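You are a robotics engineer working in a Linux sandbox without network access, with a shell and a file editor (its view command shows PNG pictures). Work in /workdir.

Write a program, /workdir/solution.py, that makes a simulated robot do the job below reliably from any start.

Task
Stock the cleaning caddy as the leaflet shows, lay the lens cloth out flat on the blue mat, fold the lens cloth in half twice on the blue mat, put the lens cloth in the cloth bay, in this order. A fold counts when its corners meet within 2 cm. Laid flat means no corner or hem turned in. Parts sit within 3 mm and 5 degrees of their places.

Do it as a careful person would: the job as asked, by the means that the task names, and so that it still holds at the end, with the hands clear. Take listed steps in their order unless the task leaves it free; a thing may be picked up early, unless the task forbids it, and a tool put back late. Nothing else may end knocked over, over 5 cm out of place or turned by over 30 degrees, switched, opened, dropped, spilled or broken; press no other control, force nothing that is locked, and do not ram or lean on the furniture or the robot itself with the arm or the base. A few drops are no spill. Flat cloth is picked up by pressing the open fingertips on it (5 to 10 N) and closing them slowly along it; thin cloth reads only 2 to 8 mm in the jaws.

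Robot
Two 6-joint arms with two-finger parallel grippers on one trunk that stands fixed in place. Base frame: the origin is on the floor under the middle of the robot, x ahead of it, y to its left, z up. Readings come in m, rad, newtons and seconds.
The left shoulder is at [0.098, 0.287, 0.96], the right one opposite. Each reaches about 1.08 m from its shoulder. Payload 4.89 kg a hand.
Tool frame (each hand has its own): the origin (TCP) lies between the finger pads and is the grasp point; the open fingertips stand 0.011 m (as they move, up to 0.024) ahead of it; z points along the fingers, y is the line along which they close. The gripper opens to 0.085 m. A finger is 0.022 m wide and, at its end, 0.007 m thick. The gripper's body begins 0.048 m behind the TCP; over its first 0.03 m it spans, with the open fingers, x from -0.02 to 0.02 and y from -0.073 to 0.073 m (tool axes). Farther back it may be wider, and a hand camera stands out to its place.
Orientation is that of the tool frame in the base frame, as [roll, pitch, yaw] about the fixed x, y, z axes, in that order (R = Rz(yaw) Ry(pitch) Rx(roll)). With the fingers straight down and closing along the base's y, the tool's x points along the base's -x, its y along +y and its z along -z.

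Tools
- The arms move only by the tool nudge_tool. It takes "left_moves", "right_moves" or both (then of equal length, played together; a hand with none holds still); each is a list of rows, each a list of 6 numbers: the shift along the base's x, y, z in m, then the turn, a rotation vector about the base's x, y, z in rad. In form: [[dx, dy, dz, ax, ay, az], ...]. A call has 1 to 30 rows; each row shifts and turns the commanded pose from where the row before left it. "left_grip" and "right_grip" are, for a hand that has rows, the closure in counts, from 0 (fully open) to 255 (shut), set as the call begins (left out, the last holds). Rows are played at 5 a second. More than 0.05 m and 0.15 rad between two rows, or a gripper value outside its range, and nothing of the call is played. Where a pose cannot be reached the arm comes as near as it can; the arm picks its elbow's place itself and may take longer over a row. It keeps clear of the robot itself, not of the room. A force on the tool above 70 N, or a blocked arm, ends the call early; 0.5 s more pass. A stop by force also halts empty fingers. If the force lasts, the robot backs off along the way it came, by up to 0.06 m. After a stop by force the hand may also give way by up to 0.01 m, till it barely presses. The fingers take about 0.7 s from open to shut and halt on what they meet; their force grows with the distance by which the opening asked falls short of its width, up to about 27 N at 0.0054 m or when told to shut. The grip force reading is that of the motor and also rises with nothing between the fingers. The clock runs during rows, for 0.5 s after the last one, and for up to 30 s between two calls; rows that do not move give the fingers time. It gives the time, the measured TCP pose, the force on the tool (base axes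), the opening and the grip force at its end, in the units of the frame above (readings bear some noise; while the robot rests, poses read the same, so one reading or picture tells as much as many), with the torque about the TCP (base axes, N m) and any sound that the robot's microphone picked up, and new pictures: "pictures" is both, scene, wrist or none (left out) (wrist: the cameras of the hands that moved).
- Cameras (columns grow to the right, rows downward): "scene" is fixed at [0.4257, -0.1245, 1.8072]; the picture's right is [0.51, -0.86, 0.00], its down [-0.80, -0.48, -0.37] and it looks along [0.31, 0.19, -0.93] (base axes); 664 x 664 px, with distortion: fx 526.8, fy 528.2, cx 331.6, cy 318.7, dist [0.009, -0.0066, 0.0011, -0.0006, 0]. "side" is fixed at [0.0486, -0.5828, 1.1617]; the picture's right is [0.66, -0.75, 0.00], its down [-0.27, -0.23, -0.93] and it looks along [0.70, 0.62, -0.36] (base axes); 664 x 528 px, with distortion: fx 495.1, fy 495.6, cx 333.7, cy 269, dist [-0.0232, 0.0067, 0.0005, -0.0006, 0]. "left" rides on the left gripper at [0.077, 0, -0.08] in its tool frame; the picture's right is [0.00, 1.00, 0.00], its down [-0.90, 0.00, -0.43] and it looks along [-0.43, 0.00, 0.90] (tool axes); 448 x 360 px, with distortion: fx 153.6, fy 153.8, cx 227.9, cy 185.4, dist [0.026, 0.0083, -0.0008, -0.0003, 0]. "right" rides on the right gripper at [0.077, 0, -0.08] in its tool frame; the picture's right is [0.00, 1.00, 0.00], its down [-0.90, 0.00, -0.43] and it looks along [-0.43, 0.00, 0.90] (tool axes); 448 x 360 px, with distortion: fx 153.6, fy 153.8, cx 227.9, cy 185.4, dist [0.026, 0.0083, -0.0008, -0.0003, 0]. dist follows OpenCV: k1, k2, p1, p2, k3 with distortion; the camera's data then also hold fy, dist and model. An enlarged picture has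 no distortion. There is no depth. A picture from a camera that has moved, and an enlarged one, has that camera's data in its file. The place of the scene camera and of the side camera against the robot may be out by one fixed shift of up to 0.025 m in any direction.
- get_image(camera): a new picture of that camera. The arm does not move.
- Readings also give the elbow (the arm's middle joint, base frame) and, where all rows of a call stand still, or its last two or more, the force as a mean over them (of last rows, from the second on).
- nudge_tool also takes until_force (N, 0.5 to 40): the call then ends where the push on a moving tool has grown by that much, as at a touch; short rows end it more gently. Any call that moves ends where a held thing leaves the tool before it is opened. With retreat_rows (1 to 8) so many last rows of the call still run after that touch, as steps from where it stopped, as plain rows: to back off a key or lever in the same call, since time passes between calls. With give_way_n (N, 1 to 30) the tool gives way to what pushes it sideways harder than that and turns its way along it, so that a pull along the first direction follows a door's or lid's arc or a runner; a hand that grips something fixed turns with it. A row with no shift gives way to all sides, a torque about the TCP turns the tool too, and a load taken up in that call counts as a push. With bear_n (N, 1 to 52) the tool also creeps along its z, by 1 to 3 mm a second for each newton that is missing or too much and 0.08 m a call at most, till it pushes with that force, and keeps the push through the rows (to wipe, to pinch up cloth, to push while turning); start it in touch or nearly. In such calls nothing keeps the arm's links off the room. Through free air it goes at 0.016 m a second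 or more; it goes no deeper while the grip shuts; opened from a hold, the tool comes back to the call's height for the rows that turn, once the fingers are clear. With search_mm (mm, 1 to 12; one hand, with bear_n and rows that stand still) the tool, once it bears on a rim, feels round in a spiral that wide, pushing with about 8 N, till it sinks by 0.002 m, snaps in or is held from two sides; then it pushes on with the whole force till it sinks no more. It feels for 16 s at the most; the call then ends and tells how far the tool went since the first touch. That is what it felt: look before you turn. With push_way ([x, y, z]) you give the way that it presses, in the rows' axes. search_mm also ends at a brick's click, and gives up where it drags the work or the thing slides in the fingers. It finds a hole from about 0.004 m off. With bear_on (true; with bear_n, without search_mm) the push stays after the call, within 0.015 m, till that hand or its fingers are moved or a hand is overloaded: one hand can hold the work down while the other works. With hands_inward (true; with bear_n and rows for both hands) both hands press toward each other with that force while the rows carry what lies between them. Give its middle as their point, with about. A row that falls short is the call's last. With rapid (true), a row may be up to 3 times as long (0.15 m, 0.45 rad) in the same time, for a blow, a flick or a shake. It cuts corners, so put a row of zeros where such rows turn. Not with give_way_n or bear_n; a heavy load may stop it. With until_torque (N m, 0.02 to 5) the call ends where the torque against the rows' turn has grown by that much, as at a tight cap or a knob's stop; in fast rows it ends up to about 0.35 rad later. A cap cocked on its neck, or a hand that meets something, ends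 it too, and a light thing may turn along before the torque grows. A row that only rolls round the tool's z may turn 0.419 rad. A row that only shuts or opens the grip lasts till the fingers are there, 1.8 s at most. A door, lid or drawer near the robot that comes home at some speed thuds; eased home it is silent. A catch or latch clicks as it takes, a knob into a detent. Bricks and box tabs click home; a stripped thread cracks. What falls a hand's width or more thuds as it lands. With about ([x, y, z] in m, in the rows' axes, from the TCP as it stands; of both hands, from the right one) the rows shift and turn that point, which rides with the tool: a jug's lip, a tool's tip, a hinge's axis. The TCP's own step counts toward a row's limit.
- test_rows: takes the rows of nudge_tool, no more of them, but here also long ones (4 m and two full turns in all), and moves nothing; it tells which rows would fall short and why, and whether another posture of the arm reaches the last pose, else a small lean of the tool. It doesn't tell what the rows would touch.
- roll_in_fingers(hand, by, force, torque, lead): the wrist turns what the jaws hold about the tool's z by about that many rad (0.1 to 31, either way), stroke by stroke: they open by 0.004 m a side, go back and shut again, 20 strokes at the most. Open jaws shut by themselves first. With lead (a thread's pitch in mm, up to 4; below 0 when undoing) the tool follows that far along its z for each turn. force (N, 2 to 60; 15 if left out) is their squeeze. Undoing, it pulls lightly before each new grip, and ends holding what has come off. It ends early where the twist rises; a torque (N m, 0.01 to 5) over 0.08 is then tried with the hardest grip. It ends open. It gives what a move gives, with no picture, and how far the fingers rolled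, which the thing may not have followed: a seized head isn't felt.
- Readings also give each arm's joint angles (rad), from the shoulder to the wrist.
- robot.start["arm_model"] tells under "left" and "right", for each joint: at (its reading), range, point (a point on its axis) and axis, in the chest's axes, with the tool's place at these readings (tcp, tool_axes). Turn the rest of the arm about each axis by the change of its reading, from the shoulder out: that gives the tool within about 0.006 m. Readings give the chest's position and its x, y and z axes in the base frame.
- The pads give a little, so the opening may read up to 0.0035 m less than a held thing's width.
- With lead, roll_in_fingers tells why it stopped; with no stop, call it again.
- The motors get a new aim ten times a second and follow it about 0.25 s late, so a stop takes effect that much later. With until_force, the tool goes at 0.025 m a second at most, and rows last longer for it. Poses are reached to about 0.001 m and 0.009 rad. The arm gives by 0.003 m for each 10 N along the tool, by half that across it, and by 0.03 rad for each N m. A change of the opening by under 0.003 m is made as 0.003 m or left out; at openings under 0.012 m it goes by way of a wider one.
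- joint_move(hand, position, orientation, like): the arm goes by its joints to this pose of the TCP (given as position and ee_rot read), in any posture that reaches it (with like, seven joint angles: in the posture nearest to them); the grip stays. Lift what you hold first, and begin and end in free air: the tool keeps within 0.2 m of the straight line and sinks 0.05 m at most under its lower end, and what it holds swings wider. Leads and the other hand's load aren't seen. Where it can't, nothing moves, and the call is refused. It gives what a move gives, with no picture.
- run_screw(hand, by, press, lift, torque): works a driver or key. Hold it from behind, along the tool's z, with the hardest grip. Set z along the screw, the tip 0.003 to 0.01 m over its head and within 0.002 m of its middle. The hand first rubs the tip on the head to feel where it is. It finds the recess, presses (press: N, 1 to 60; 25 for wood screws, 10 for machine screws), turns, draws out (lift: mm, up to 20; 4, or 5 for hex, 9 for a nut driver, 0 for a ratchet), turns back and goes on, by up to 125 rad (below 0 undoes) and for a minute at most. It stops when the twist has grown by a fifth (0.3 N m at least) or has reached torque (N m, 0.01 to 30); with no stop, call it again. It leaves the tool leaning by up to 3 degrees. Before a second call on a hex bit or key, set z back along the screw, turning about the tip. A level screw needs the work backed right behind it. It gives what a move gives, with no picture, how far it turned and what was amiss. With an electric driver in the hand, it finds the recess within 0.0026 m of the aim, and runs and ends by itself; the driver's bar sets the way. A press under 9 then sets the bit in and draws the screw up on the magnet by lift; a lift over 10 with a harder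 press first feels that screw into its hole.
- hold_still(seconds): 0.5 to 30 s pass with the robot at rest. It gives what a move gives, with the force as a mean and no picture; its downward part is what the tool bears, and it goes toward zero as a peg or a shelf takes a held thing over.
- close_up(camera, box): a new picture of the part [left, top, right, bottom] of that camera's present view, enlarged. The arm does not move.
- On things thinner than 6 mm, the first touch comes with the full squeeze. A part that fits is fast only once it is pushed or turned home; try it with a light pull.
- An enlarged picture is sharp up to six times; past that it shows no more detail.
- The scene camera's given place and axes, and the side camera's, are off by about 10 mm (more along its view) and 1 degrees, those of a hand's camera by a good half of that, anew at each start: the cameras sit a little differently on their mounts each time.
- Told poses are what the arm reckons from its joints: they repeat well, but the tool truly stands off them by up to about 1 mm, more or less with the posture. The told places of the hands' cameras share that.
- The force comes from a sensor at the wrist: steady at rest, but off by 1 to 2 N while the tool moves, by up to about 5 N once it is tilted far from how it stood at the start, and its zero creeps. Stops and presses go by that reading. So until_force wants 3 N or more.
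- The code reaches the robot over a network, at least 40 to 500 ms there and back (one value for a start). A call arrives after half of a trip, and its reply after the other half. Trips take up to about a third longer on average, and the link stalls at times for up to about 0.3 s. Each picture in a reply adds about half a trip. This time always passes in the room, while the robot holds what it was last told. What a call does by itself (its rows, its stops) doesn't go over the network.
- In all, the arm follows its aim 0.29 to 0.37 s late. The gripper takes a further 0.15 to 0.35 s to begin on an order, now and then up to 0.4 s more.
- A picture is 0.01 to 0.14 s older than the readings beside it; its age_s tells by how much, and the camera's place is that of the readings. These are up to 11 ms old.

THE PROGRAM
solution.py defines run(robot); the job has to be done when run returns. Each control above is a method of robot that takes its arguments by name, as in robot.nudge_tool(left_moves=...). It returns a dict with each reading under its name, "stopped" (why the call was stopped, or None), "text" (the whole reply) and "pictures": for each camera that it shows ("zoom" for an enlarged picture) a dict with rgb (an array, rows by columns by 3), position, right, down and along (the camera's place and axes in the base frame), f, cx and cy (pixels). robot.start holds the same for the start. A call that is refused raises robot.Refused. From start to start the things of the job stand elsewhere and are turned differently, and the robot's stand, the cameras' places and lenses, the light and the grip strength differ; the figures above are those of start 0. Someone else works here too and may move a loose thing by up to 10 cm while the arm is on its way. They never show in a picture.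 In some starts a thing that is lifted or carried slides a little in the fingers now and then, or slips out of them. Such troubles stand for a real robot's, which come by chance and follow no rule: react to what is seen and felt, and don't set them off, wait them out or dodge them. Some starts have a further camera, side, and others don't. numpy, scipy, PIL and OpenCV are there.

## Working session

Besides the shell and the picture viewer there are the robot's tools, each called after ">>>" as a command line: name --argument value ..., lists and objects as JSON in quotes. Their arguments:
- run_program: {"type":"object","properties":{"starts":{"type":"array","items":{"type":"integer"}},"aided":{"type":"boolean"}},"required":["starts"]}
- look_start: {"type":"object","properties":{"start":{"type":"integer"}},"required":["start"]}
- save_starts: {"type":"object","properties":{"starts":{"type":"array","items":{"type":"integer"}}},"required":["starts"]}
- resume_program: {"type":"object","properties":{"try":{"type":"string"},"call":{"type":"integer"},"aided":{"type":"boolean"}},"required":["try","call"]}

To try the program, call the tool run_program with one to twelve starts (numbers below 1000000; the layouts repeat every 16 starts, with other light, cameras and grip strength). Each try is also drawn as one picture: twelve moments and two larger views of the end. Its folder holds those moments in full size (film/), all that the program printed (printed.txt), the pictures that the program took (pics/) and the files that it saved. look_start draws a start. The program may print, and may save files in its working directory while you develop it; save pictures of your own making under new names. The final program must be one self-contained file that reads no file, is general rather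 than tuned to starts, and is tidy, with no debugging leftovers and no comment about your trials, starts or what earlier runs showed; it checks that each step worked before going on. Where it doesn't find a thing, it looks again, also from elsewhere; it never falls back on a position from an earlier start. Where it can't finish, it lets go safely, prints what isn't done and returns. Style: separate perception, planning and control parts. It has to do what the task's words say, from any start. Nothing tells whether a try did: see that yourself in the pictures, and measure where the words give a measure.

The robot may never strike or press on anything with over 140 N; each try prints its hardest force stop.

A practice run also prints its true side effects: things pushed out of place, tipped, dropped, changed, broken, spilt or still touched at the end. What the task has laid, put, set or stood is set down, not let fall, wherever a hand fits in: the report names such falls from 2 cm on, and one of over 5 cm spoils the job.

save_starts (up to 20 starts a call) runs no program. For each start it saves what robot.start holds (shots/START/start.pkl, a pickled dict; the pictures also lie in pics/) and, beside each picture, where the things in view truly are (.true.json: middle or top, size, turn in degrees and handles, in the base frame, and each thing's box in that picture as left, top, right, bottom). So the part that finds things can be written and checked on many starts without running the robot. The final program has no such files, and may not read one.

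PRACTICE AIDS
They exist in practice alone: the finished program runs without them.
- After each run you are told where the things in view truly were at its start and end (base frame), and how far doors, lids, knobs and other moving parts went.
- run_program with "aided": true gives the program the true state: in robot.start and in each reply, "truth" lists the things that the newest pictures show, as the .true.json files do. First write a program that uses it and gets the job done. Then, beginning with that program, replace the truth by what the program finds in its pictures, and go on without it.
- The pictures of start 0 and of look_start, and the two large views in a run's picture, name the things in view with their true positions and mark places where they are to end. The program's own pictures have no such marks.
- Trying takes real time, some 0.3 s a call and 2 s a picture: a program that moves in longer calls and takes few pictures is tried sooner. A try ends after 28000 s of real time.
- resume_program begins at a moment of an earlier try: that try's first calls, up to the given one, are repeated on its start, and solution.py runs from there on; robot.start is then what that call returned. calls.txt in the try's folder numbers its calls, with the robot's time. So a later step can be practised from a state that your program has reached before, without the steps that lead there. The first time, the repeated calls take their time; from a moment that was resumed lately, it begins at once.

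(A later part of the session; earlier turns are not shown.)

```bash
cd /workdir && cat src/t_stock.py; cat dev/dbg.py; cat mg.py; cat dev/e26.py | head -20
```

```text
# ---------------------------------------------------------------- the job: getting to know the bench

DOWN = [0.0, 0.0, -1.0]


class Bench:
    """What is known of the things on the bench, and the looks that bring it up to date."""

    def __init__(self, body):
        self.body = body
        self.mat = None
        self.caddy = None
        self.loose = {}
        self.stocked = []
        self.fallen = set()
        self.heap = np.zeros((0, 3))

    @property
    def height(self):
        return self.mat[3] - MAT_THICKNESS

    def point(self, x, y, z=0.0):
        """A point given from the middle of the mat."""
        return placed([x, y, z], self.mat, self.mat[3])

    def on_bench(self, point):
        x, y, _ = local(point, self.mat)
        return -0.25 < x < 0.3 and abs(y) < 0.8

    def obstacles(self, without=None):
        parts = [*self.loose.values(), *map(self.caddy.seated, self.stocked)]
        return [part for part in parts if part.kind is not without]

    def floor(self, point):
        """The height of the bench or the mat at a point."""
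        return self.mat[3] if abs(local(point, self.mat)[:2]).max() < MAT / 2 else self.height

    def relief(self, without=None):
        shapes = [points for part in self.obstacles(without) for _, points in part.pieces()]
        shapes += [placed(rectangle(0, 0, (MAT, MAT), 0), self.mat, self.mat[3]), placed(LEAFLET, self.mat, self.height),
                   placed(rectangle(0, 0, CADDY, 0), self.caddy.pose, self.caddy.top), self.heap]
        return Relief(self.mat, filter(len, shapes))

    def free_spots(self, near, relief):
        """Level places with room round them, the nearest to a point first."""
        spots = [self.point(x, y) for x in np.arange(-0.1, 0.11, 0.025) for y in np.arange(-0.1, 0.56, 0.025)
                 if abs(y - MAT / 2) > 0.03]
        spots = [at(spot, self.floor(spot)) for spot in spots
                 if relief.lack(np.vstack([circle(*spot[:2], radius, spot[2] + 0.003, 24) for radius in (0.02, 0.045, 0.07)])) < 0]
        return sorted(spots, key=lambda spot: norm(spot - near))

    def measure(self):
        """Find the mat, and from it and the fingers how the cameras truly sit."""
        body = self.body
        for _ in range(3):
            body.park()
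            self.mat = find_mat(body.view("scene"))
            if self.mat is None:
                continue
            views = [body.view("scene", self.point(0, 0), 0.3)]
            for x, y, z, yaw in ((-0.12, 0.22, 0.26, -1.4), (-0.1, 0.17, 0.22, 0.0), (-0.1, 0.14, 0.22, 1.4)):
                body.move({hand: [Pose(self.point(x, SIDE[hand] * y, z), SIDE[hand] * yaw)] for hand in HANDS},
                          {hand: STROKE for hand in HANDS}, rest=1)
                views += [body.view(hand) for hand in HANDS]
            if calibrate(views, self.mat, body.mounts) > 0.12:
                return
        raise Trouble("the blue mat was not found")

    def look_for_caddy(self):
        body = self.body
        body.park()
        for attempt in range(3):
            rough = search_caddy(body.view("scene"), self.point(0, -0.25), (0.22, 0.45), self.mat[3] + CADDY_HEIGHT - 0.001, self.stocked)
            caddy = fit_caddy(rough, body.view("scene", rough.point(0, 0), 0.22), 0.004, self.stocked)
            if caddy.score > 0.7:
                self.caddy = caddy
                return
            view = self.look_down("right", self.point(-0.1, -0.2 * attempt))
            caddy = search_caddy(view, self.point(0, -0.25), (0.22, 0.45), rough.top, self.stocked)
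            body.park()
            if caddy.score > 0.6:
                self.caddy = caddy
                return
        raise Trouble("the caddy was not found")

    def look_down(self, hand, point, yaw=np.pi * 0.9):
        """A hand's picture of the bench round a point, from high above it."""
        self.body.move({hand: [tips_at(hand, at(point, self.height + 0.25), SIDE[hand] * -yaw)]}, {hand: STROKE}, rest=1)
        return self.body.view(hand)

    def check_caddy(self, view):
        """Bring the caddy's pose up to date from a hand's view; tells whether it was seen."""
        caddy = fit_caddy(self.caddy, view, 0.008, self.stocked)
        if caddy.score < 0.45:
            caddy = search_caddy(view, self.caddy.pose, (0.13, 0.13), self.caddy.top, self.stocked)
        if caddy.score >= 0.45:
            self.caddy = caddy
        return caddy.score >= 0.45

    def look_for_parts(self):
        """Find all parts that are not in their wells: by the scene camera, then from the hand."""
        body = self.body
        body.park()
        self.loose = {}
        for look in (lambda: body.view("scene", self.point(-0.02, 0.4), 0.3),
                     lambda: body.view("scene", self.point(0, 0), 0.3),
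                     lambda: self.look_down("left", self.point(-0.1, 0.15)),
                     lambda: self.look_down("left", self.point(-0.1, 0.45)),
                     lambda: self.look_down("left", self.point(0.0, 0.3), 0.0)):
            view = look()
            self.find_parts([kind for kind in KINDS if kind not in self.stocked and kind not in self.loose], view)
            if len(self.loose) + len(self.stocked) == len(KINDS):
                return

    def find_parts(self, kinds, view):
        """Search a view for parts, the plainest first, each keeping the others off its place."""
        for kind in sorted(kinds, key=lambda kind: (kind in self.fallen, sum(colour == "white" for colour, _ in kind.pieces))):
            others = self.obstacles(kind)

            def free(spot, in_caddy):
                return (self.on_bench(spot) and (caddy_gap(self.caddy.pose, spot[None]) < 0) == in_caddy
                        and all(part.distance(at(spot, part.middle[2])) > 0.008 for part in others))

            ways = [(self.height, False, False)]
            if kind in self.fallen:
                ways += [(self.height, False, True), *product((self.caddy.top, self.caddy.top - WELL_DEPTH), [True], (False, True))]
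            parts = [search(kind, view, floor, partial(free, in_caddy=in_caddy), lying) for floor, in_caddy, lying in ways]
            part = min(filter(None, parts), key=worst_last, default=None)
            if part and part.score > SURE:
                beside = caddy_gap(self.caddy.pose, part.middle[None]) > 0
                self.loose[kind] = replace(part, foot=part.foot + UP * beside * (self.floor(part.middle) - self.height))
                err(self.loose[kind],'found')

    def look_for_heap(self):
        view = self.body.view("scene")
        outlines = blobs(view.likeness("yellow") > 0.6, 300)
        if outlines:
            self.heap = view.on_plane(outlines[0], self.height + 0.008) + UP * 0.008


# ---------------------------------------------------------------- the job: stocking the caddy

def at_height(pose, z):
    return pose.raised(z - pose.position[2])


def move_caddy(body, bench, goal, slack):
    """Take the caddy with the right hand and bring it to a pose: the empty one is lifted, the full one is drawn."""
    def plan():
        found = plan_drag("right", bench.caddy, caddy_route(bench.caddy.pose, goal, bench.mat), bench.stocked, bench.obstacles())
        if found is None:
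            raise Trouble("no grip on the caddy is free")
        return found

    for _ in range(8):
        before = bench.caddy
        if norm((before.pose - goal)[:2]) < slack and abs(wrap(before.pose[2] - goal[2])) < 5 * slack:
            return
        (first, *_), _, opening = plan()
        body.move({"right": [tips_at("right", first.tip + UP * 0.13, first.yaw, first.lean)]}, {"right": opening}, rest=1)
        if bench.check_caddy(body.view("right")) and norm((bench.caddy.pose - before.pose)[:2]) < 0.01:
            poses, width, opening = plan()
            body.move({"right": [poses[0].raised(0.03)]}, {"right": opening}, step=0.03)
            if not body.move({"right": poses[:1]}, until_force=8):
                body.jaws({"right": 0.0})
                if abs(body.opening("right") - width) < 0.005:
                    lift = 0.012 if not bench.stocked else 0.001 if bench.floor(before.point(0, 0)) > bench.height else 0.006
                    body.move({"right": [poses[0].raised(lift)]}, step=0.006)
                    log('lifted',body.force('right'),body.readings['right_wrist_torque'],CLOCK)
                    body.move({"right": [pose.raised(lift) for pose in poses[1:]]}, step=0.032, spin=0.13, until_force=20)
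                    log('dragged',body.force('right'),body.readings['right_wrist_torque'],body.opening('right'),CLOCK)
                    body.move({"right": [at_height(body.pose("right"), poses[0].position[2] + 0.001)]}, until_force=9)
                body.jaws({"right": opening})
            body.move({"right": [body.pose("right").raised(0.03)]})
        bench.look_for_caddy()
        cad(bench,'after drag',goal)
    raise Trouble("the caddy could not be brought to its place")


class Grasp:
    """A part in the left hand, watched by that hand's camera."""

    def __init__(self, body, part):
        self.body, self.kind = body, part.kind
        state = body.state("left")
        self.part = replace(part, foot=part.foot - state.axes[:, 1] * part.in_frame(state).middle[1])
        self.held = self.part.in_frame(state)
        self.first_view = self.look()

    def look(self):
        return self.body.view("left", self.body.tip("left"), 0.07)

    def holds(self):
        """Whether the part is still in the fingers; finds how it sits there."""
        if self.body.opening("left") < 0.0015:
            return False
        self.held = slippage(self.part, self.first_view, self.look())
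        err(replace(self.held.carried(self.body.state('left')),score=self.held.score),'  held %.1f deg %s'%(np.degrees(np.arccos(min(1,self.held.carried(self.body.state('left')).axes[2,2]))),(self.held.middle-self.part.in_frame(self.first_view.hand).middle).round(3)))
        return self.held.score > 0.3

    def let_go(self, play):
        """Open a little and rise clear of the part."""
        body = self.body
        body.jaws({"left": body.opening("left") + 2 * play})
        top = self.held.carried(body.state("left")).middle[2] + self.kind.height / 2
        body.move({"left": [body.pose("left").raised(max(0.03, top + 0.02 - body.tip("left")[2]))]}, step=0.03, rest=1)


def hover_over(body, bench, pose, opening):
    """Go over all that stands on the bench to a place above a pose."""
    ceiling = max(0.1 + bench.height, *(part.middle[2] + part.kind.height / 2 for part in bench.obstacles())) + 0.025
    way = [tips_at("left", at(p.tip, max(ceiling, p.tip[2])), p.yaw, p.lean) for p in (body.pose("left"), pose)]
    return body.move({"left": way}, {"left": opening}, rest=1)


def take_part(body, bench, kind):
    """Grip a part with the left hand. Gives the grasp and the hand's turn at the well, or None if it was not there."""
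    part, obstacles = bench.loose[kind], bench.obstacles(kind)
    if part.upright:
        plan = plan_transfer("left", part, bench.caddy.seated(kind), obstacles)
    else:
        plan = plan_pick_up("left", part, obstacles, bench.relief(kind))
    if plan is None:
        raise Trouble(f"the {kind.name} or its well is out of reach")
    opening = plan.width + 0.014
    hover_over(body, bench, plan.grip if part.upright else Pose(part.middle, plan.grip.yaw), opening if part.upright else STROKE)
    seen = locate(part, body.view("left", part.middle, 0.075), 0.012)
    err(seen,'seen'); log('  plan',plan.grip.yaw,pitch_of(plan.grip),plan.put_yaw,hand_clearance(plan.grip,opening,obstacles))
    if seen.score < SURE:
        bench.fallen.add(kind)
        return None
    turning = seen.axes @ part.axes.T
    grip = Pose(seen.foot + turning @ (plan.grip.position - part.foot), plan.grip.yaw + bearing(turning[:, 0]), turning @ plan.grip.lean)
    way = [at_height(grip, body.pose("left").position[2] - 0.012), grip]
    if kind in bench.fallen:
        body.move({"left": way[:1]}, {"left": opening})
        body.move({"left": way[1:]}, until_force=6)
    else:
        body.move({"left": way}, step=0.025)
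    body.jaws({"left": 0.0})
    log('  grip',body.opening('left'),plan.width,body.readings['left_finger_force'],body.force('left'),body.pose('left').position-grip.position)
    if abs(body.opening("left") - plan.width) > 0.005 or norm(body.pose("left").position - grip.position) > 0.008:
        body.jaws({"left": opening})
        body.move({"left": way[:1]}, step=0.03)
        return None
    del bench.loose[kind]
    return Grasp(body, seen), plan.put_yaw


def carry(body, bench, grasp, goal):
    """Bring the held part over the pose that `goal` gives for it, with a look at it before the caddy and at the end."""
    for _ in range(4):
        held, relief = grasp.held, bench.relief()
        way = carry_way("left", held, body.opening("left"), body.pose("left"), goal(held), relief)
        apart = [caddy_gap(bench.caddy.pose, pose.position[None]) > 0.07 for pose in way]
        leg = way[:apart.index(False)] if apart[1] and not apart[-1] else way
        log('  way',[int(1000*(held.carried(p).middle[2]-held.kind.height/2-bench.height)) for p in leg])
        stopped = body.move({"left": leg}, step=0.03, rest=1)
        if not grasp.holds():
            return False
        if not stopped and leg is way and norm(goal(grasp.held).position - goal(held).position) < 0.01:
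            return True
    return False


def set_down(body, bench, grasp):
    """Put the held part on a free place of the bench."""
    relief, now = bench.relief(), body.pose("left")
    spots = bench.free_spots(now.position, relief)

    def goal(held):
        return plan_set_down("left", held, now, spots, relief) or at_height(now, bench.height + 0.03)

    log('  set down',goal(grasp.held))
    carry(body, bench, grasp, goal)
    put_down_here(body, bench, grasp)


def put_down_here(body, bench, grasp):
    if body.opening("left") > 0.0015:
        body.move({"left": [at_height(body.pose("left"), bench.height + 0.015)]}, until_force=4)
    grasp.let_go(0.007)
    bench.fallen.add(grasp.kind)


def put_part(body, bench, grasp, yaw):
    """Carry the held part to its well and stand it in; tells whether it went home."""
    kind = grasp.kind

    def home(held):
        turning = wrap(bench.caddy.pose[2] + np.pi / 2 - yaw, np.pi / 2) if kind.length else 0.0
        return standing_up(held, bench.caddy.seated(kind).foot, yaw + turning)

    def short():
        return body.pose("left").position[2] - home(grasp.held).position[2]

    for _ in range(2):
        if not carry(body, bench, grasp, home):
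            put_down_here(body, bench, grasp)
            return False
        bench.check_caddy(body.view("left"))
        cad(bench,'  wrist')
        goal = home(grasp.held)
        if hand_clearance(goal, body.opening("left") + 0.008, bench.obstacles()) < 0:
            break
        body.move({"left": [at_height(goal, body.pose("left").position[2] - 0.005), goal.raised(WELL_DEPTH + 0.008)]}, step=0.015)
        body.move({"left": [goal.raised(-0.005)]}, until_force=6)
        log('  depth left',body.pose('left').position-goal.position,body.force('left'))
        if short() > WELL_DEPTH - 0.006:
            body.stay(["left"], 3, bear_n=8, search_mm=6, push_way=DOWN)
            log('  searched',body.pose('left').position-goal.position,body.force('left'))
        if short() < WELL_DEPTH - 0.006:
            felt_home = abs(short()) < 0.004 and grasp.holds() and abs(short()) < 0.004
            grasp.let_go(0.004)
            seat = bench.caddy.seated(kind)
            seen = locate(seat, body.view("left", seat.middle, 0.075), 0.004)
            err(seen,'  seated %s'%felt_home)
            if seen.score > (0.25 if felt_home else 0.4):
                bench.stocked.append(kind)
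                return True
            bench.fallen.add(kind)
            return False
        body.move({"left": [body.pose("left").raised(HEADROOM)]}, step=0.01)
    set_down(body, bench, grasp)
    return False


def stock_part(body, bench, kind):
    for _ in range(9):
        part = bench.loose.get(kind)
        if part and part.upright and norm(part.foot - bench.caddy.seated(kind).foot) < 0.004:
            bench.stocked.append(bench.loose.pop(kind).kind)
            return
        taken = part and take_part(body, bench, kind)
        if taken and taken[1] is None:
            set_down(body, bench, taken[0])
        elif taken and put_part(body, bench, *taken):
            return
        elif not part:
            bench.fallen.add(kind)
        log('AGAIN',kind.name)
        bench.look_for_caddy()
        bench.look_for_parts()
    raise Trouble(f"the {kind.name} is not in its well")


def stock_caddy(body, bench):
    """Bring the caddy within the left hand's reach, stock it, and draw it off the mat."""
    bench.look_for_caddy()
    bench.look_for_heap()
    bench.look_for_parts()
    occupied = np.vstack([bench.heap] + [part.ring(0, part.kind.radius) for part in bench.loose.values()])
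    move_caddy(body, bench, stocking_place(bench.mat, occupied), 0.02)
    for kind in KINDS:
        stock_part(body, bench, kind)
    bench.look_for_caddy()
    move_caddy(body, bench, np.array([*bench.point(-0.04, -0.4)[:2], bench.mat[2] - np.pi / 2]), 0.025)


import builtins, os, pickle, time
np.set_printoptions(precision=4, suppress=True, linewidth=170)
_log=open('log.txt','w')
def log(*a): builtins.print(*a,file=_log,flush=True)
def variant(): return int(os.getcwd().split('start')[-1].split('_')[0])//16
TRUTH={}; CLOCK=[0,0]
class Spy:
    def __init__(s,r): s._r=r; s.start=r.start; s.Refused=r.Refused; s._n(r.start)
    limit=staticmethod(lambda x:0)
    def _n(s,x):
        for t in x.get('truth') or []: TRUTH[t['name']]=t
        if 'clock' in x: CLOCK[0]=x['clock']
        if x.get('stopped') and 'as much as was asked' not in x['stopped']: log('   [%d %.0f] stopped:'%(CLOCK[1],CLOCK[0]),x['stopped'][:100])
        s.limit(x)
        s.text=x.get('text','')
        if 'short' in s.text and not x.get('stopped'): log('   [%d] text:'%CLOCK[1],s.text[:400].replace('\n',' '))
        return x
    def __getattr__(s,n):
        f=getattr(s._r,n)
        def g(**k): CLOCK[1]+=1; return s._n(f(**k))
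        return g
def own(): return np.array(TRUTH['lens cloth']['own_corners'])
def cl(tag=''):
    t=TRUTH['lens cloth']; log('[%d %.0f]'%(CLOCK[1],CLOCK[0]),tag,'cloth',t['own_corners'],t.get('lies_open'),t.get('top_z'))
def save(name,v): cv2.imwrite(name+'.png',v.rgb[:,:,::-1].astype(np.uint8))
def topview(v,P,rad,z=0.744,n=500):
    a=np.linspace(rad,-rad,n); X,Y=np.meshgrid(P[0]+a,P[1]+a,indexing='ij')
    return v.sample(v.pixel(np.stack([X,Y,X*0+z],-1))).astype(np.uint8)
def top(b,name,P,rad=0.25):
    v=b.view('scene',P,rad*1.2); cl(name); cv2.imwrite(name+'.png',topview(v,P,rad)[:,:,::-1])
def wz(b,name,h='left'): save(name,b.view(h,b.tip(h),0.05))
def err(p,tag):
    t=TRUTH[p.kind.name]; log('[%d %.0f]'%(CLOCK[1],CLOCK[0]),tag,p.kind.name,'%.2f'%p.score,np.round((p.foot+p.axes[:,2]*p.kind.height/2-t['centre'])*1000,1),'tilt',t['tilt'])
def cad(b,tag,goal=None):
    t=TRUTH['cleaning caddy']; c=b.caddy
    log('[%d %.0f]'%(CLOCK[1],CLOCK[0]),tag,'caddy %.2f'%c.score,c.pose,'top %.4f'%c.top,'err',np.round((c.pose[:2]-t['centre'][:2])*1000,1),round(np.degrees(c.pose[2])-t['yaw'],1),goal)
VIEWS=[]
_view=Body.view
def _v(self,camera,*a):
    v=_view(self,camera,*a); VIEWS.append((CLOCK[1],camera,v,dict(TRUTH))); return v
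Body.view=_v
def dump(bench=None):
    out=[dict(call=c,camera=k,rgb=v.rgb.astype(np.uint8),position=v.told_place,right=v.told_axes[:,0],down=v.told_axes[:,1],along=v.told_axes[:,2],f=v.focal[0],fy=v.focal[1],cx=v.centre[0]+.5,cy=v.centre[1]+.5,dist=v.dist,mount=v.mount,hand=v.hand and (v.hand.position,v.hand.axes,v.hand.opening),truth=t) for c,k,v,t in VIEWS]
    pickle.dump(dict(views=out,mat=bench and bench.mat),open('views.pkl','wb'))
#!/usr/bin/env python3
"""mg.py out size perrow pattern dirs... : grid"""
import sys,cv2,numpy as np,glob,re,os
out,H,per,pat=sys.argv[1],int(sys.argv[2]),int(sys.argv[3]),sys.argv[4]; ims=[]
for d in sys.argv[5:]:
  for d in sorted(glob.glob('runs/'+d+'*')):
    for f in sorted([f for f in glob.glob(d+'/[tw][0-9]*.png') if re.search(pat,os.path.basename(f))],key=lambda f:int(re.search(r'/[tw](\d+)',f)[1])):
        i=cv2.imread(f)
        if i.shape[1]>i.shape[0]: k=(i.shape[1]-i.shape[0])//2; i=i[:,k:k+i.shape[0]]
        i=cv2.resize(i,(H,H),interpolation=cv2.INTER_AREA); cv2.putText(i,d[5:].replace('_start','/')+' '+os.path.basename(f)[1:-4],(3,14),0,0.45,(255,0,255),1); ims.append(i)
ims+=[ims[0]*0]*(-len(ims)%per)
cv2.imwrite(out,np.vstack([np.hstack(ims[k:k+per]) for k in range(0,len(ims),per)]))
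BASE=dict(corner={'left':(0.019,0.003,0.0016),'right':(0.012,0.006,0.001)},bias={'left':0.005,'right':0.002},w1=0.05,t1=0.0,drag1=0.04,
  shift2=0.0,skew2=0.0,far_in=0.016,splay_o=0.0,w2=0.04,t2=0.4,drag2=0.02,th=0.8,ins=0.02,w3=0.035,end3=0.055,t3=0.3)
VAR={14:dict(),30:dict(t1=0.6,far_in=0.011),46:dict(w1=0.04,splay_o=0.3,far_in=0.013,t2=0.7),62:dict(w1=0.035,t1=0.6,w2=0.032,drag2=0.05),
     1:dict(drag1=0.0,w2=0.032,splay_o=0.3,far_in=0.013),17:dict(t1=0.6,drag1=0.07,far_in=0.011,t2=0.7,t3=0),2:dict(w1=0.04,drag2=0.05,t2=0,th=0.6),18:dict(w1=0.035,t1=0.3,w2=0.035,far_in=0.011,splay_o=0.3,th=0.95,w3=0.03),
     12:dict(again=1,w1=0.04),28:dict(again=1,t1=0.6),11:dict(skip=1),5:dict(skip=1,w1=0.04)}
def run(robot):
    b,bench,n=setup(robot); PAR.update(BASE); PAR.update(VAR[n]); log(VAR[n])
    try:
        bench.measure(); bench.look_for_caddy()
        move_caddy(b, bench, np.array([*bench.point(-0.04, -0.4)[:2], bench.mat[2] - np.pi / 2]), 0.025)
        def limit(v):
            if CLOCK[0]>420: raise Trouble('time')
        Spy.limit=staticmethod(limit)
        fold_twice(bench); put_away(bench)
    except Trouble as e: log('TROUBLE',e)
    finally: dump(bench)
```

```bash
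cd /workdir && grep -E "^GAP|PINCH|stopped:|free pair|^depth|end tips|near \[" runs/038_start{1,14,33,62,2,18,34}/log.txt | cut -c6-230; python3 mg.py v/a.png 300 5 'f2R|f2L|f1.png|f2.png|f3R' 038_start1 038_start14 038_start33 >/dev/null; ls runs/038_start1
```

```text
038_start1/log.txt:GAP r1       D-A (-302  -4   1) C-B (-284  -9   0)
038_start1/log.txt:PINCH f1 [0.0023, 0.0023] Dl[-0. 12.  0.] Cr[ -0. -13.  -2.]
038_start1/log.txt:GAP f1       D-A (  1   6  14) C-B (  2   5   2)
038_start1/log.txt:   near [array([-0.244,  0.163]), array([-0.244,  0.023])] stack err [ 2. -1. 16.] far err [-1. -1. -2.]
038_start1/log.txt:depth [0.0235 0.0244] None
038_start1/log.txt:PINCH f2 [0.0027, 0.0034] Ar[  0. -24.  -3.] Dr[-25. -24.  15.]
038_start1/log.txt:   free pair [-1.  5.  2.]
038_start1/log.txt:   end tips [array([ -9., 120.,   5.]), array([-22.,  19.,   5.])]
038_start1/log.txt:GAP f2       rel A: D ( 23   3 -17) C (  1   0 -22) B (  3   7 -22) zA 23 max xy 23 xyz 29
038_start1/log.txt:PINCH f3 [0.0023, 0.0027] Ar[-0. -1. 36.] Br[ -2.  -2. -10.] Cr[-3.  2.  8.] Dr[ 2. -4. -3.]
038_start1/log.txt:GAP hang     rel A: D (  2  -3 -39) C ( -4   3 -28) B ( 60  79 -136) zA 191 max xy 100 xyz 168
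038_start1/log.txt:GAP f3       rel A: D (  5   2 -39) C ( -8   3 -27) B (-65 123 -42) zA 44 max xy 140 xyz 145
038_start14/log.txt:GAP r1       D-A (-298   1 -12) C-B (-298  -2   2)
038_start14/log.txt:PINCH f1 [0.0026, 0.0026] Dl[-0. 12. -0.] Cr[ -1. -14.  -2.]
038_start14/log.txt:GAP f1       D-A (  2   3  19) C-B (  4  -3  -4)
038_start14/log.txt:   near [array([-0.242,  0.13 ]), array([-0.236, -0.013])] stack err [ 1. -9. 17.] far err [-1. -9. -1.]
038_start14/log.txt:depth [0.0217 0.0164] None
038_start14/log.txt:PINCH f2 [0.0035, 0.0019] Ar[-29.   1. -32.] Dr[ -4. -10.   4.]
038_start14/log.txt:   free pair [ 2. -8. -3.]
038_start14/log.txt:   end tips [array([-10., 121.,   7.]), array([-14.,  17.,   7.])]
038_start14/log.txt:GAP f2       rel A: D (-16   1   0) C (-21 -23 -19) B (-21  -9 -16) zA 20 max xy 31 xyz 36
038_start14/log.txt:PINCH f3 [0.0026, 0.0029]
038_start14/log.txt:GAP hang     rel A: D ( -6   0  14) C (-49 -14 -22) B (-31  12 -26) zA 58 max xy 51 xyz 58
038_start14/log.txt:GAP f3       rel A: D (-15   6   2) C (-11 -16 -13) B (  8  24  -5) zA 14 max xy 44 xyz 45
038_start14/log.txt:   [150 268] stopped: stopped in row 1 (left hand): the held thing left the tool; the commanded pose is now the measured o
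038_start14/log.txt:PINCH f3 [0.0013, 0.0045] Ar[ 7. -6. 24.] Br[ 16.  11. -12.] Cr[0. 0. 0.] Dr[ 12. -11.  10.]
038_start14/log.txt:GAP hang     rel A: D (  4  -5 -14) C ( -9   6 -23) B (  6 135 -120) zA 179 max xy 140 xyz 181
038_start14/log.txt:GAP f3       rel A: D ( -6 -16 -10) C (-13   0 -30) B (-104 130 -31) zA 32 max xy 176 xyz 177
038_start33/log.txt:GAP r1       D-A (-296  14 -13) C-B (-299   0  -1)
038_start33/log.txt:PINCH f1 [0.0024, 0.0024] Dl[ 0. 13. -0.] Cr[  1. -12.  -1.]
038_start33/log.txt:GAP f1       D-A ( -7   1  19) C-B (  1 -12  -9)
038_start33/log.txt:   near [array([-0.242,  0.158]), array([-0.246,  0.018])] stack err [-3. -3. 17.] far err [-2. -3. -6.]
038_start33/log.txt:depth [0.0223 0.0256] None
038_start33/log.txt:PINCH f2 [0.0032, 0.0036] Ar[  2. -12. -16.] Dr[-30. -18.   4.]
038_start33/log.txt:   free pair [  1. -14.  -8.]
038_start33/log.txt:   end tips [array([-10., 120.,   1.]), array([-23.,  18.,   1.])]
038_start33/log.txt:GAP f2       rel A: D ( 39  -8 -15) C ( 19 -18 -35) B ( 19   0 -33) zA 36 max xy 40 xyz 44
038_start33/log.txt:PINCH f3 [0.0027, 0.002] Ar[-7.  6. 38.] Br[  4.  -1. -16.] Cr[ 13. -16. -18.] Dr[ 27.   8. -19.]
038_start33/log.txt:GAP hang     rel A: D ( 25   2 -67) C ( 30 108 -152) B (  5 111 -143) zA 193 max xy 112 xyz 189
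038_start33/log.txt:GAP f3       rel A: D (-22 -11 -33) C (-104  58 -33) B (-142  75 -33) zA 34 max xy 161 xyz 164
038_start33/log.txt:PINCH f3 [0.0036, 0.0044] Ar[ 9. -7. 40.] Dr[ 13. -11.  -0.]
038_start33/log.txt:GAP hang     D-A ( -3  -6 -39) C-B (-33 -51  -4)
038_start62/log.txt:   [28 41] stopped: stopped in row 4 (left hand): the held thing left the tool; the commanded pose is now the measured o
038_start62/log.txt:GAP r1       D-A (-297  14  -9) C-B (-298   4  -3)
038_start62/log.txt:PINCH f1 [0.0035, 0.0024] Dl[-0. 12. -1.] Cr[ -0. -14.  -1.]
038_start62/log.txt:GAP f1       D-A ( -3  12  25) C-B (  7  24   0)
038_start62/log.txt:   near [array([-0.247,  0.132]), array([-0.238,  0.001])] stack err [ 1.  2. 18.] far err [  4. -11.   2.]
038_start62/log.txt:depth [0.0267 0.0183] None
038_start62/log.txt:PINCH f2 [0.0033, 0.0029] Ar[ -4. -29. -19.] Dr[-16. -12.  -2.]
038_start62/log.txt:   free pair [ 3. 21.  1.]
038_start62/log.txt:   end tips [array([-19., 111.,   9.]), array([-17.,  17.,   9.])]
038_start62/log.txt:GAP f2       rel A: D ( 53   4  -5) C ( 27  23 -19) B ( 27  -7 -20) zA 21 max xy 53 xyz 53
038_start62/log.txt:PINCH f3 [0.0029, 0.0024] Ar[-17.  10.  52.] Br[ -6. -14. -19.] Cr[ -8.  16. -19.] Dr[ 8. -9. 12.]
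038_start62/log.txt:GAP hang     D-A ( 24 -19 -41) C-B (-10  36  45)
038_start62/log.txt:GAP f3       rel A: D ( 20 -12 -34) C (-86 117 -47) B (-79  94 -47) zA 48 max xy 167 xyz 167
038_start62/log.txt:PINCH f3 [0.0033, 0.0033] Ar[-7. 12. 56.] Dr[ 1. -3. 30.]
038_start62/log.txt:GAP hang     D-A (-16  -9 -26) C-B (-10  -9 -29)
038_start62/log.txt:GAP f3       D-A ( -9  39 -13) C-B ( 11 -26   2)
038_start2/log.txt:GAP r1       D-A (-290  -9 -11) C-B (-301  -7   2)
038_start2/log.txt:PINCH f1 [0.0023, 0.0023] Dl[-1. 14. -0.] Cr[ -0. -12.  12.]
038_start2/log.txt:GAP f1       D-A ( 43 -10  38) C-B ( 42 -17   6)
038_start2/log.txt:   near [array([-0.249,  0.086]), array([-0.189, -0.048])] stack err [ 29. -40.   8.] far err [ 7.  3. -2.]
038_start2/log.txt:depth [ 0.0291 -0.0309] None
038_start2/log.txt:PINCH f2 [0.0032, 0.0] Ar[-15.  40. -32.] Dr[30. 13. -8.]
038_start2/log.txt:   free pair [ 38. -16.   5.]
038_start2/log.txt:   end tips [array([-29.,  97.,   5.]), array([31., 16.,  5.])]
038_start2/log.txt:GAP f2       rel A: D (-102  41 -18) C ( -6 -50 -22) B (-44 -30 -29) zA 30 max xy 132 xyz 132
038_start2/log.txt:PINCH f3 [0.0071, 0.0028] Ar[29. 35. 25.] Br[-16.   3. -15.] Cr[ 14. -16.   9.]
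038_start2/log.txt:GAP hang     rel A: D (-53  70 -73) C (  6 -45 -11) B ( 56 -30 -168) zA 174 max xy 148 xyz 180
038_start2/log.txt:GAP f3       rel A: D (-101  57  18) C ( 21 -46  -2) B (-81 -44 -11) zA 12 max xy 160 xyz 161
038_start2/log.txt:PINCH f3 [0.0039, 0.0016] Dl[ 27. -30.  32.] Br[ 40.   1. -16.]
038_start2/log.txt:GAP hang     rel A: D (-62  16  85) C (-44 -69 -72) B (-27  12 -57) zA 104 max xy 87 xyz 179
038_start2/log.txt:GAP f3       rel A: D (-92  22  32) C (  7 -85 -14) B ( -1  47  -4) zA 15 max xy 146 xyz 153
038_start18/log.txt:GAP r1       D-A (131 -100   2) C-B ( 89 -264  33)
038_start18/log.txt:GAP r1       D-A (131 -100   2) C-B ( 89 -264  33)
038_start34/log.txt:GAP r1       D-A (-289  -6   0) C-B (-301   6  -4)
038_start34/log.txt:PINCH f1 [0.0023, 0.0023] Dl[-1.  9. -2.] Cr[ -1. -12.  -1.]
038_start34/log.txt:GAP f1       D-A (  1  25   5) C-B (-13  -3  -3)
038_start34/log.txt:   near [array([-0.24 ,  0.134]), array([-0.249, -0.011])] stack err [-7. -4. 21.] far err [ 4. -7. -1.]
038_start34/log.txt:depth [0.0204 0.0286] None
038_start34/log.txt:PINCH f2 [0.0032, 0.0039] Ar[  7. -30. -11.] Dr[-0. -4. -2.]
038_start34/log.txt:   free pair [12.  1.  3.]
038_start34/log.txt:   end tips [array([  2., 119.,   7.]), array([-24.,  21.,   7.])]
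038_start34/log.txt:GAP f2       rel A: D ( 20  16   6) C ( -3  50  -6) B (  8  51  -6) zA 7 max xy 52 xyz 52
038_start34/log.txt:PINCH f3 [0.0028, 0.0039] Ar[ 10. -11.  19.] Br[  7.  23. -15.] Cr[ -4.  22. -18.] Dr[-2.  4. 21.]
038_start34/log.txt:GAP hang     rel A: D (-13  15   2) C ( 31 129 -133) B ( 29 139 -121) zA 174 max xy 142 xyz 188
038_start34/log.txt:GAP f3       rel A: D ( -4   7   2) C (-95 144 -16) B (-103 169 -16) zA 17 max xy 198 xyz 199
038_start34/log.txt:PINCH f3 [0.0023, 0.0037] Bl[-3.  4. -0.] Cl[ -2. -30. -18.]
038_start34/log.txt:GAP hang     rel A: D ( 40  59 -12) C ( 15  13   7) B (  2 143  90) zA 64 max xy 143 xyz 169
038_start34/log.txt:GAP f3       rel A: D ( 24  63   3) C (-25  -3   0) B (-111 143   0) zA 1 max xy 181 xyz 181
calls.txt
film
film.png
log.txt
pics
printed.txt
solution.py
t12f2.png
t15f3.png
t1x.png
t2r1.png
t7f1.png
views.pkl
w10f2freel.png
w11f2freer.png
w13f3R.png
w14f3L.png
w3f1R.png
w4f1L.png
w5f1freel.png
w6f1freer.png
w8f2R.png
w9f2L.png
```

View /workdir/v/a.png

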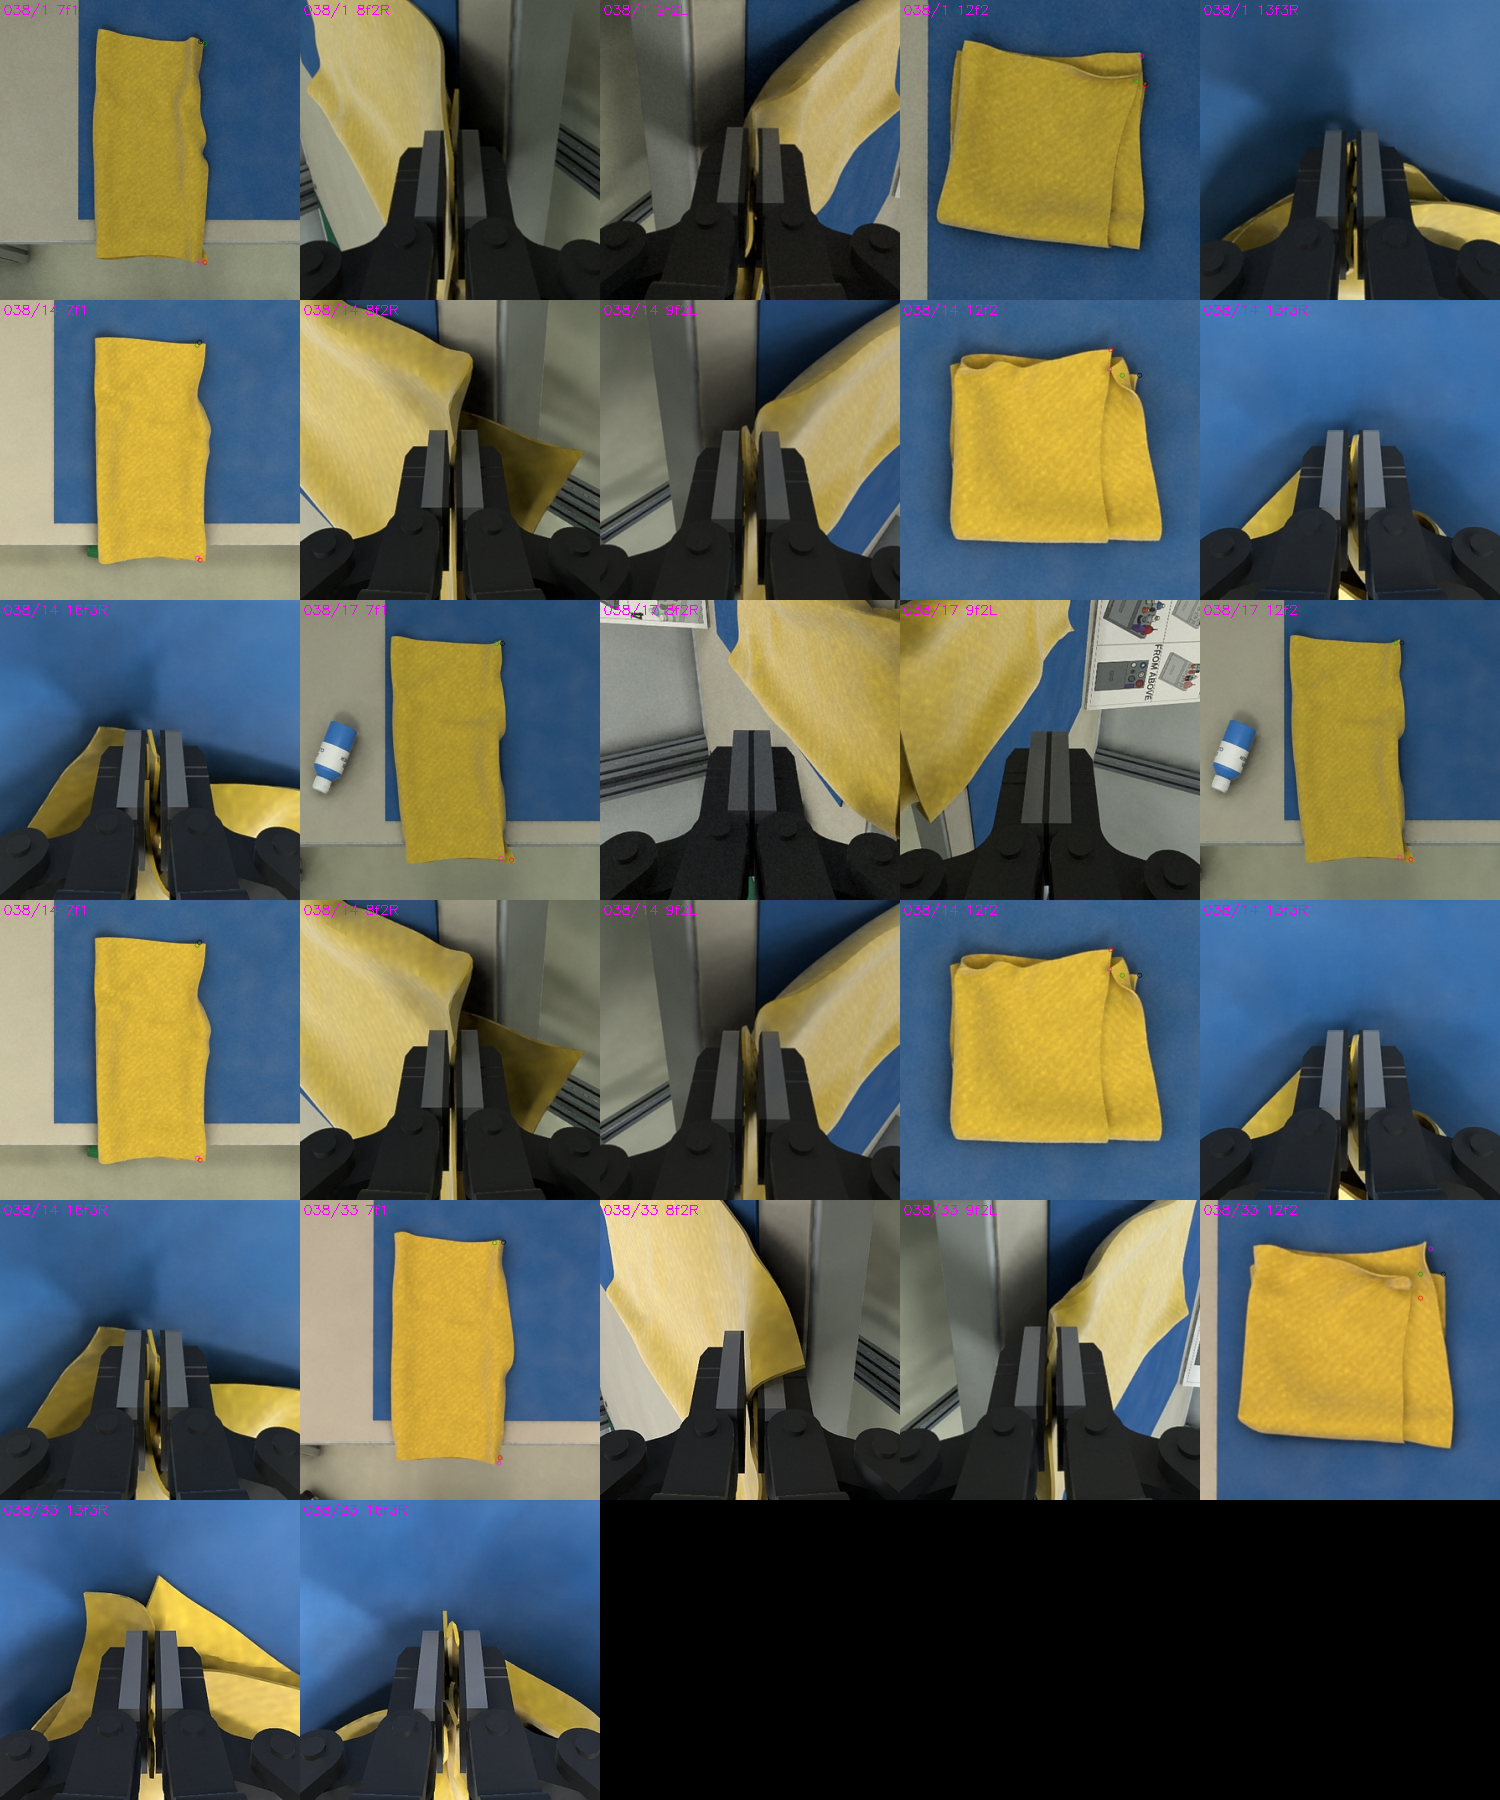

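```bash
cd /workdir && for s in 30 18 17; do echo == $s; sed -n '2,200p' runs/038_start$s/log.txt | grep -vE "^ \[|^  \[" | cut -c1-150 | awk '/^span/{exit} {print}' | grep -vE "^     \[.*\] *$" | head -60; done
```

```text
== 30
[44 64] x cloth [[0.894, 0.352, 0.756], [0.889, 0.134, 0.741], [0.914, 0.298, 0.744], [0.916, 0.205, 0.757]] 0.35 0.766
   spread 0.311 chords [0.0402 0.2297 0.248  0.2268] size [0.2256 0.2474] folds 1075 gaps [149. 166. 219.  94.  59.  78.] bulge 0.002 -0.019
[48 72] corners
     [0.8228 0.3614 0.7583] in -34 ang 70 notch 0.28 side 1 [0.0038 0.0096] A 
[52 75] corners
   squeeze left 0.0030 [0.8866 0.3463 0.7508] 0.0025
[60 95] corners
     [0.8134 0.1182 0.7443] in 89 ang 111 notch 0.05 side -1 [-0.0078  0.0095] B 
     [1.0265 0.2876 0.7443] in 173 ang 85 notch 0.54 side -1 [0.006 0.085] C 
     [0.7204 0.3304 0.7443] in -44 ang 81 notch 0.78 side -1 [0.0395 0.0106] A 
[64 103] corners
     [0.8068 0.1139 0.7547] in 94 ang 104 notch 0.19 side 1 [-0.0184 -0.0053] B 
   squeeze right 0.0060 [0.7871 0.1286 0.7526] 0.0013
[75 140] x cloth [[0.749, 0.236, 0.759], [0.739, -0.015, 0.743], [0.754, -0.186, 0.746], [0.795, -0.02, 0.747]] 0.48 0.78
   spread 0.428 chords [0.1189 0.3466 0.3285 0.1327] size [0.1779 0.3999] folds 534 gaps [260. 172. 252. 171. 422.  56.] bulge 0.000 0.010
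tail [ 0.7556 -0.1834  0.7443] 0.4085259153208989
[75 140] corners
     [ 0.6663 -0.0874  0.7443] in 5 ang 108 notch 0.14 side -1 [ 0.1772 -0.1946] B 
     [ 0.8444 -0.1067  0.7443] in 160 ang 124 notch 0.16 side 1 [-0.1747 -0.1611] D 
[80 155] x cloth [[0.749, 0.237, 0.758], [0.771, 0.002, 0.746], [0.677, -0.181, 0.748], [0.774, -0.054, 0.743]] 0.59 0.778
   spread 0.542 chords [0.1988 0.2965 0.3486 0.1083] size [0.1901 0.4067] folds 1044 gaps [292. 206. 236. 160. 424.  56.] bulge 0.001 0.024
tail [ 0.6788 -0.1788  0.7443] 0.41009950163330305
[80 155] corners
[85 169] x cloth [[0.749, 0.237, 0.759], [0.745, -0.025, 0.743], [0.736, -0.188, 0.749], [0.783, -0.048, 0.756]] 0.51 0.779
   spread 0.459 chords [0.1402 0.3334 0.345  0.1159] size [0.1839 0.4011] folds 444 gaps [287. 163. 263. 148. 425.  46.] bulge 0.001 0.003
tail [ 0.7377 -0.1854  0.7443] 0.41104325834120925
[85 169] corners
     [ 0.6587 -0.1055  0.7443] in 25 ang 120 notch 0.30 side 1 [-0.0432  0.0164] C 
[90 184] x cloth [[0.749, 0.237, 0.759], [0.77, 0.0, 0.745], [0.711, -0.187, 0.75], [0.78, -0.054, 0.743]] 0.52 0.779
   spread 0.473 chords [0.1507 0.3178 0.346  0.1134] size [0.1713 0.4095] folds 2841 gaps [293. 196. 238. 150. 426.  55.] bulge 0.001 0.019
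tail [ 0.7129 -0.1841  0.7443] 0.4114403921332688
[90 184] corners
     [ 0.6415 -0.0995  0.7443] in 20 ang 116 notch 0.33 side 1 [-0.0343  0.0148] C 
     [0.783  0.145  0.7443] in -82 ang 31 notch 2.64 side 1 [0.0654 0.0002] A 
   travel (0.009000000000000001, [('left', 'right')])
[99 206] r1 cloth [[0.751, 0.237, 0.744], [0.737, -0.031, 0.744], [0.694, -0.187, 0.748], [0.728, -0.055, 0.744]] 0.53 0.771
GAP r1       D-A (-23 -292   0) C-B (-43 -156   4)
[102 208] x cloth [[0.751, 0.237, 0.744], [0.737, -0.031, 0.744], [0.694, -0.187, 0.748], [0.728, -0.055, 0.744]] 0.53 0.771
   spread 0.471 chords [0.175  0.309  0.3436 0.1106] size [0.1787 0.4145] folds 2058 gaps [293. 162. 268. 136. 428.  26.] bulge -0.010 0.006
[106 216] corners
     [ 0.6354 -0.0965  0.7577] in 13 ang 106 notch 0.16 side -1 [-0.0183 -0.0961] D 
[110 220] corners
     [ 0.6338 -0.0956  0.7581] in 15 ang 105 notch 0.24 side -1 [ 0.0733 -0.0021] D 
   squeeze left 0.0030 [ 0.6417 -0.0943  0.7557] 0.0
   squeeze left 0.0042 [ 0.6413 -0.0928  0.7538] 0.0
   squeeze left 0.0054 [ 0.6414 -0.0941  0.7521] 0.0
   squeeze left 0.0066 [ 0.642  -0.0931  0.7512] 0.0005
   squeeze left 0.0078 [ 0.6414 -0.0943  0.7505] 0.0
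   squeeze left 0.0090 [ 0.6418 -0.0932  0.749 ] 0.0
   squeeze left 0.0102 [ 0.6413 -0.0939  0.7478] 0.0
pinch [0.0008]
   travel (0.009000000000000001, [('left', 'right')])
[148 291] r1 cloth [[0.373, 0.463, 0.693], [0.463, 0.481, 0.765], [0.394, 0.463, 0.945], [0.437, 0.459, 0.824]] 0.11 1.027
GAP r1       D-A ( 64  -4 131) C-B (-69 -18 180)
== 18
[40 56] x cloth [[0.944, 0.351, 0.756], [0.939, 0.133, 0.741], [0.964, 0.297, 0.744], [0.966, 0.204, 0.757]] 0.35 0.766
   spread 0.311 chords [0.0374 0.2301 0.2483 0.2306] size [0.2255 0.2478] folds 1389 gaps [149. 166. 219.  94.  59.  78.] bulge 0.002 -0.019
[44 64] corners
     [0.8694 0.3602 0.7577] in -32 ang 73 notch 0.28 side 1 [0.0071 0.017 ] A 
[48 67] corners
   squeeze left 0.0030 [0.9346 0.3457 0.7527] 0.0003
   squeeze left 0.0042 [0.9349 0.3462 0.7517] 0.0009
   squeeze left 0.0054 [0.935  0.3449 0.7498] 0.002
[64 110] corners
     [0.8558 0.1164 0.7447] in 83 ang 100 notch 0.20 side -1 [-0.0099  0.012 ] B 
     [1.0708 0.2923 0.7447] in -176 ang 98 notch 0.51 side -1 [0.0002 0.0989] C 
     [0.7672 0.3349 0.7447] in -55 ang 60 notch 1.21 side -1 [0.0156 0.0047] A 
[68 118] corners
     [0.8535 0.1132 0.7541] in 95 ang 104 notch 0.19 side 1 [-0.0136 -0.005 ] B 
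   squeeze right 0.0060 [0.8334 0.1307 0.7493] 0.002
taut 0.292 [0.0003, 0.002]
[76 149] hang cloth [[0.705, -0.247, 0.817], [0.749, -0.224, 1.079], [0.762, -0.34, 0.826], [0.776, -0.157, 0.745]] 0.17 1.085
   travel (0.009000000000000001, [('left', 'right')])
[85 174] r1 cloth [[0.682, -0.15, 0.745], [0.795, 0.13, 0.741], [0.884, -0.134, 0.774], [0.813, -0.25, 0.747]] 0.6 0.779
GAP r1       D-A (131 -100   2) C-B ( 89 -264  33)
[88 175] x cloth [[0.682, -0.15, 0.745], [0.795, 0.13, 0.741], [0.884, -0.134, 0.774], [0.813, -0.25, 0.747]] 0.6 0.779
   spread 0.549 chords [0.1546 0.3255 0.285  0.1766] size [0.227  0.3506] folds 2260 gaps [165. 281. 302. 139. 205. 380.] bulge 0.010 0.004
[92 184] corners
     [ 0.6791 -0.136   0.7658] in 11 ang 92 notch 0.10 side -1 [0.0589 0.0613] A 
[96 188] corners
   travel (0.009000000000000001, [('left', 'right')])
[100 195] r1 cloth [[0.682, -0.15, 0.745], [0.795, 0.13, 0.741], [0.884, -0.134, 0.774], [0.813, -0.25, 0.747]] 0.6 0.779
GAP r1       D-A (131 -100   2) C-B ( 89 -264  33)
== 17
({'rel': 0.012, 'slide': (0.04, 0.004), 'h': 0.004, 'reach': (0.02, 0.031)}, {'face': 1, 'aside': (0.018, 0.022), 'th': 1.25, 'dx': 0.0, 'z': 0.004, '
[44 62] x cloth [[0.894, 0.301, 0.756], [0.889, 0.083, 0.741], [0.914, 0.247, 0.744], [0.916, 0.154, 0.757]] 0.35 0.766
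   spread 0.312 chords [0.0374 0.2282 0.2473 0.2307] size [0.225  0.2473] folds 1075 gaps [149. 166. 219.  94.  59.  78.] bulge 0.003 -0.020
[48 69] corners
     [0.8731 0.0657 0.7616] in 103 ang 115 notch 0.08 side 1 [-0.0382 -0.0067] B 
     [0.8205 0.311  0.7583] in -30 ang 78 notch 0.28 side 1 [0.0051 0.0129] A 
[52 73] corners
   squeeze left 0.0030 [0.8852 0.2974 0.7526] 0.0
   squeeze left 0.0042 [0.8852 0.2973 0.7507] 0.002
[64 103] corners
     [0.802  0.0686 0.7449] in 90 ang 112 notch 0.07 side -1 [-0.0118  0.0144] B 
     [1.0139 0.241  0.7449] in 167 ang 83 notch 0.43 side -1 [0.0049 0.0896] C 
     [0.7154 0.2806 0.7449] in -62 ang 102 notch 0.93 side -1 [0.0371 0.009 ] A 
[68 111] corners
     [0.7993 0.0655 0.7547] in 93 ang 108 notch 0.16 side 1 [-0.0195 -0.0058] B 
   squeeze right 0.0060 [0.7786 0.0809 0.7508] 0.0015
taut 0.276 [0.002, 0.0015]
[76 142] hang cloth [[0.707, 0.02, 1.064], [0.701, -0.274, 1.067], [0.684, -0.249, 0.786], [0.695, 0.025, 0.81]] 0.1 1.081
   travel (0.009000000000000001, [('left', 'right')])
[84 158] r1 cloth [[0.953, 0.024, 0.743], [0.949, -0.272, 0.744], [0.65, -0.27, 0.748], [0.654, 0.023, 0.745]] 1.0 0.75
GAP r1       D-A (-299  -1   2) C-B (-299   2   4)
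```

```bash
cd /workdir && python3 mg.py v/a.png 240 6 'x.png|r1.png' 038_start30 038_start18 038_start17 038_start62 038_start78 038_start46 038_start49 038_start34 >/dev/null; ls runs/038_start30/film runs/038_start30/pics | head -70 | tr '\n' ' '
```

```text
runs/038_start30/film: 00_0s.png 01_15s.png 02_34s.png 03_56s.png 04_75s.png 05_101s.png 06_126s.png 07_155s.png 08_184s.png 09_221s.png 10_261s.png 11_292s.png  runs/038_start30/pics: 000_left.json 000_left.png 000_right.json 000_right.png 000_scene.json 000_scene.png 000_side.json 000_side.png 001_scene.json 001_scene.png 002_left.json 002_left.png 003_right.json 003_right.png 005_scene.json 005_scene.png 038_scene.json 038_scene.png 039_zoom.json 039_zoom.png 041_left.json 041_left.png 042_right.json 042_right.png 045_left.json 045_left.png 046_right.json 046_right.png 048_left.json 048_left.png 049_right.json 049_right.png 052_scene.json 052_scene.png 053_zoom.json 053_zoom.png 056_zoom.json 056_zoom.png 058_zoom.json 058_zoom.png 060_zoom.json 060_zoom.png 063_zoom.json 063_zoom.png 072_scene.json 072_scene.png 073_zoom.json 073_zoom.png 076_zoom.json 076_zoom.png 078_zoom.json 078_zoom.png 092_scene.json 092_scene.png 093_zoom.json 
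```

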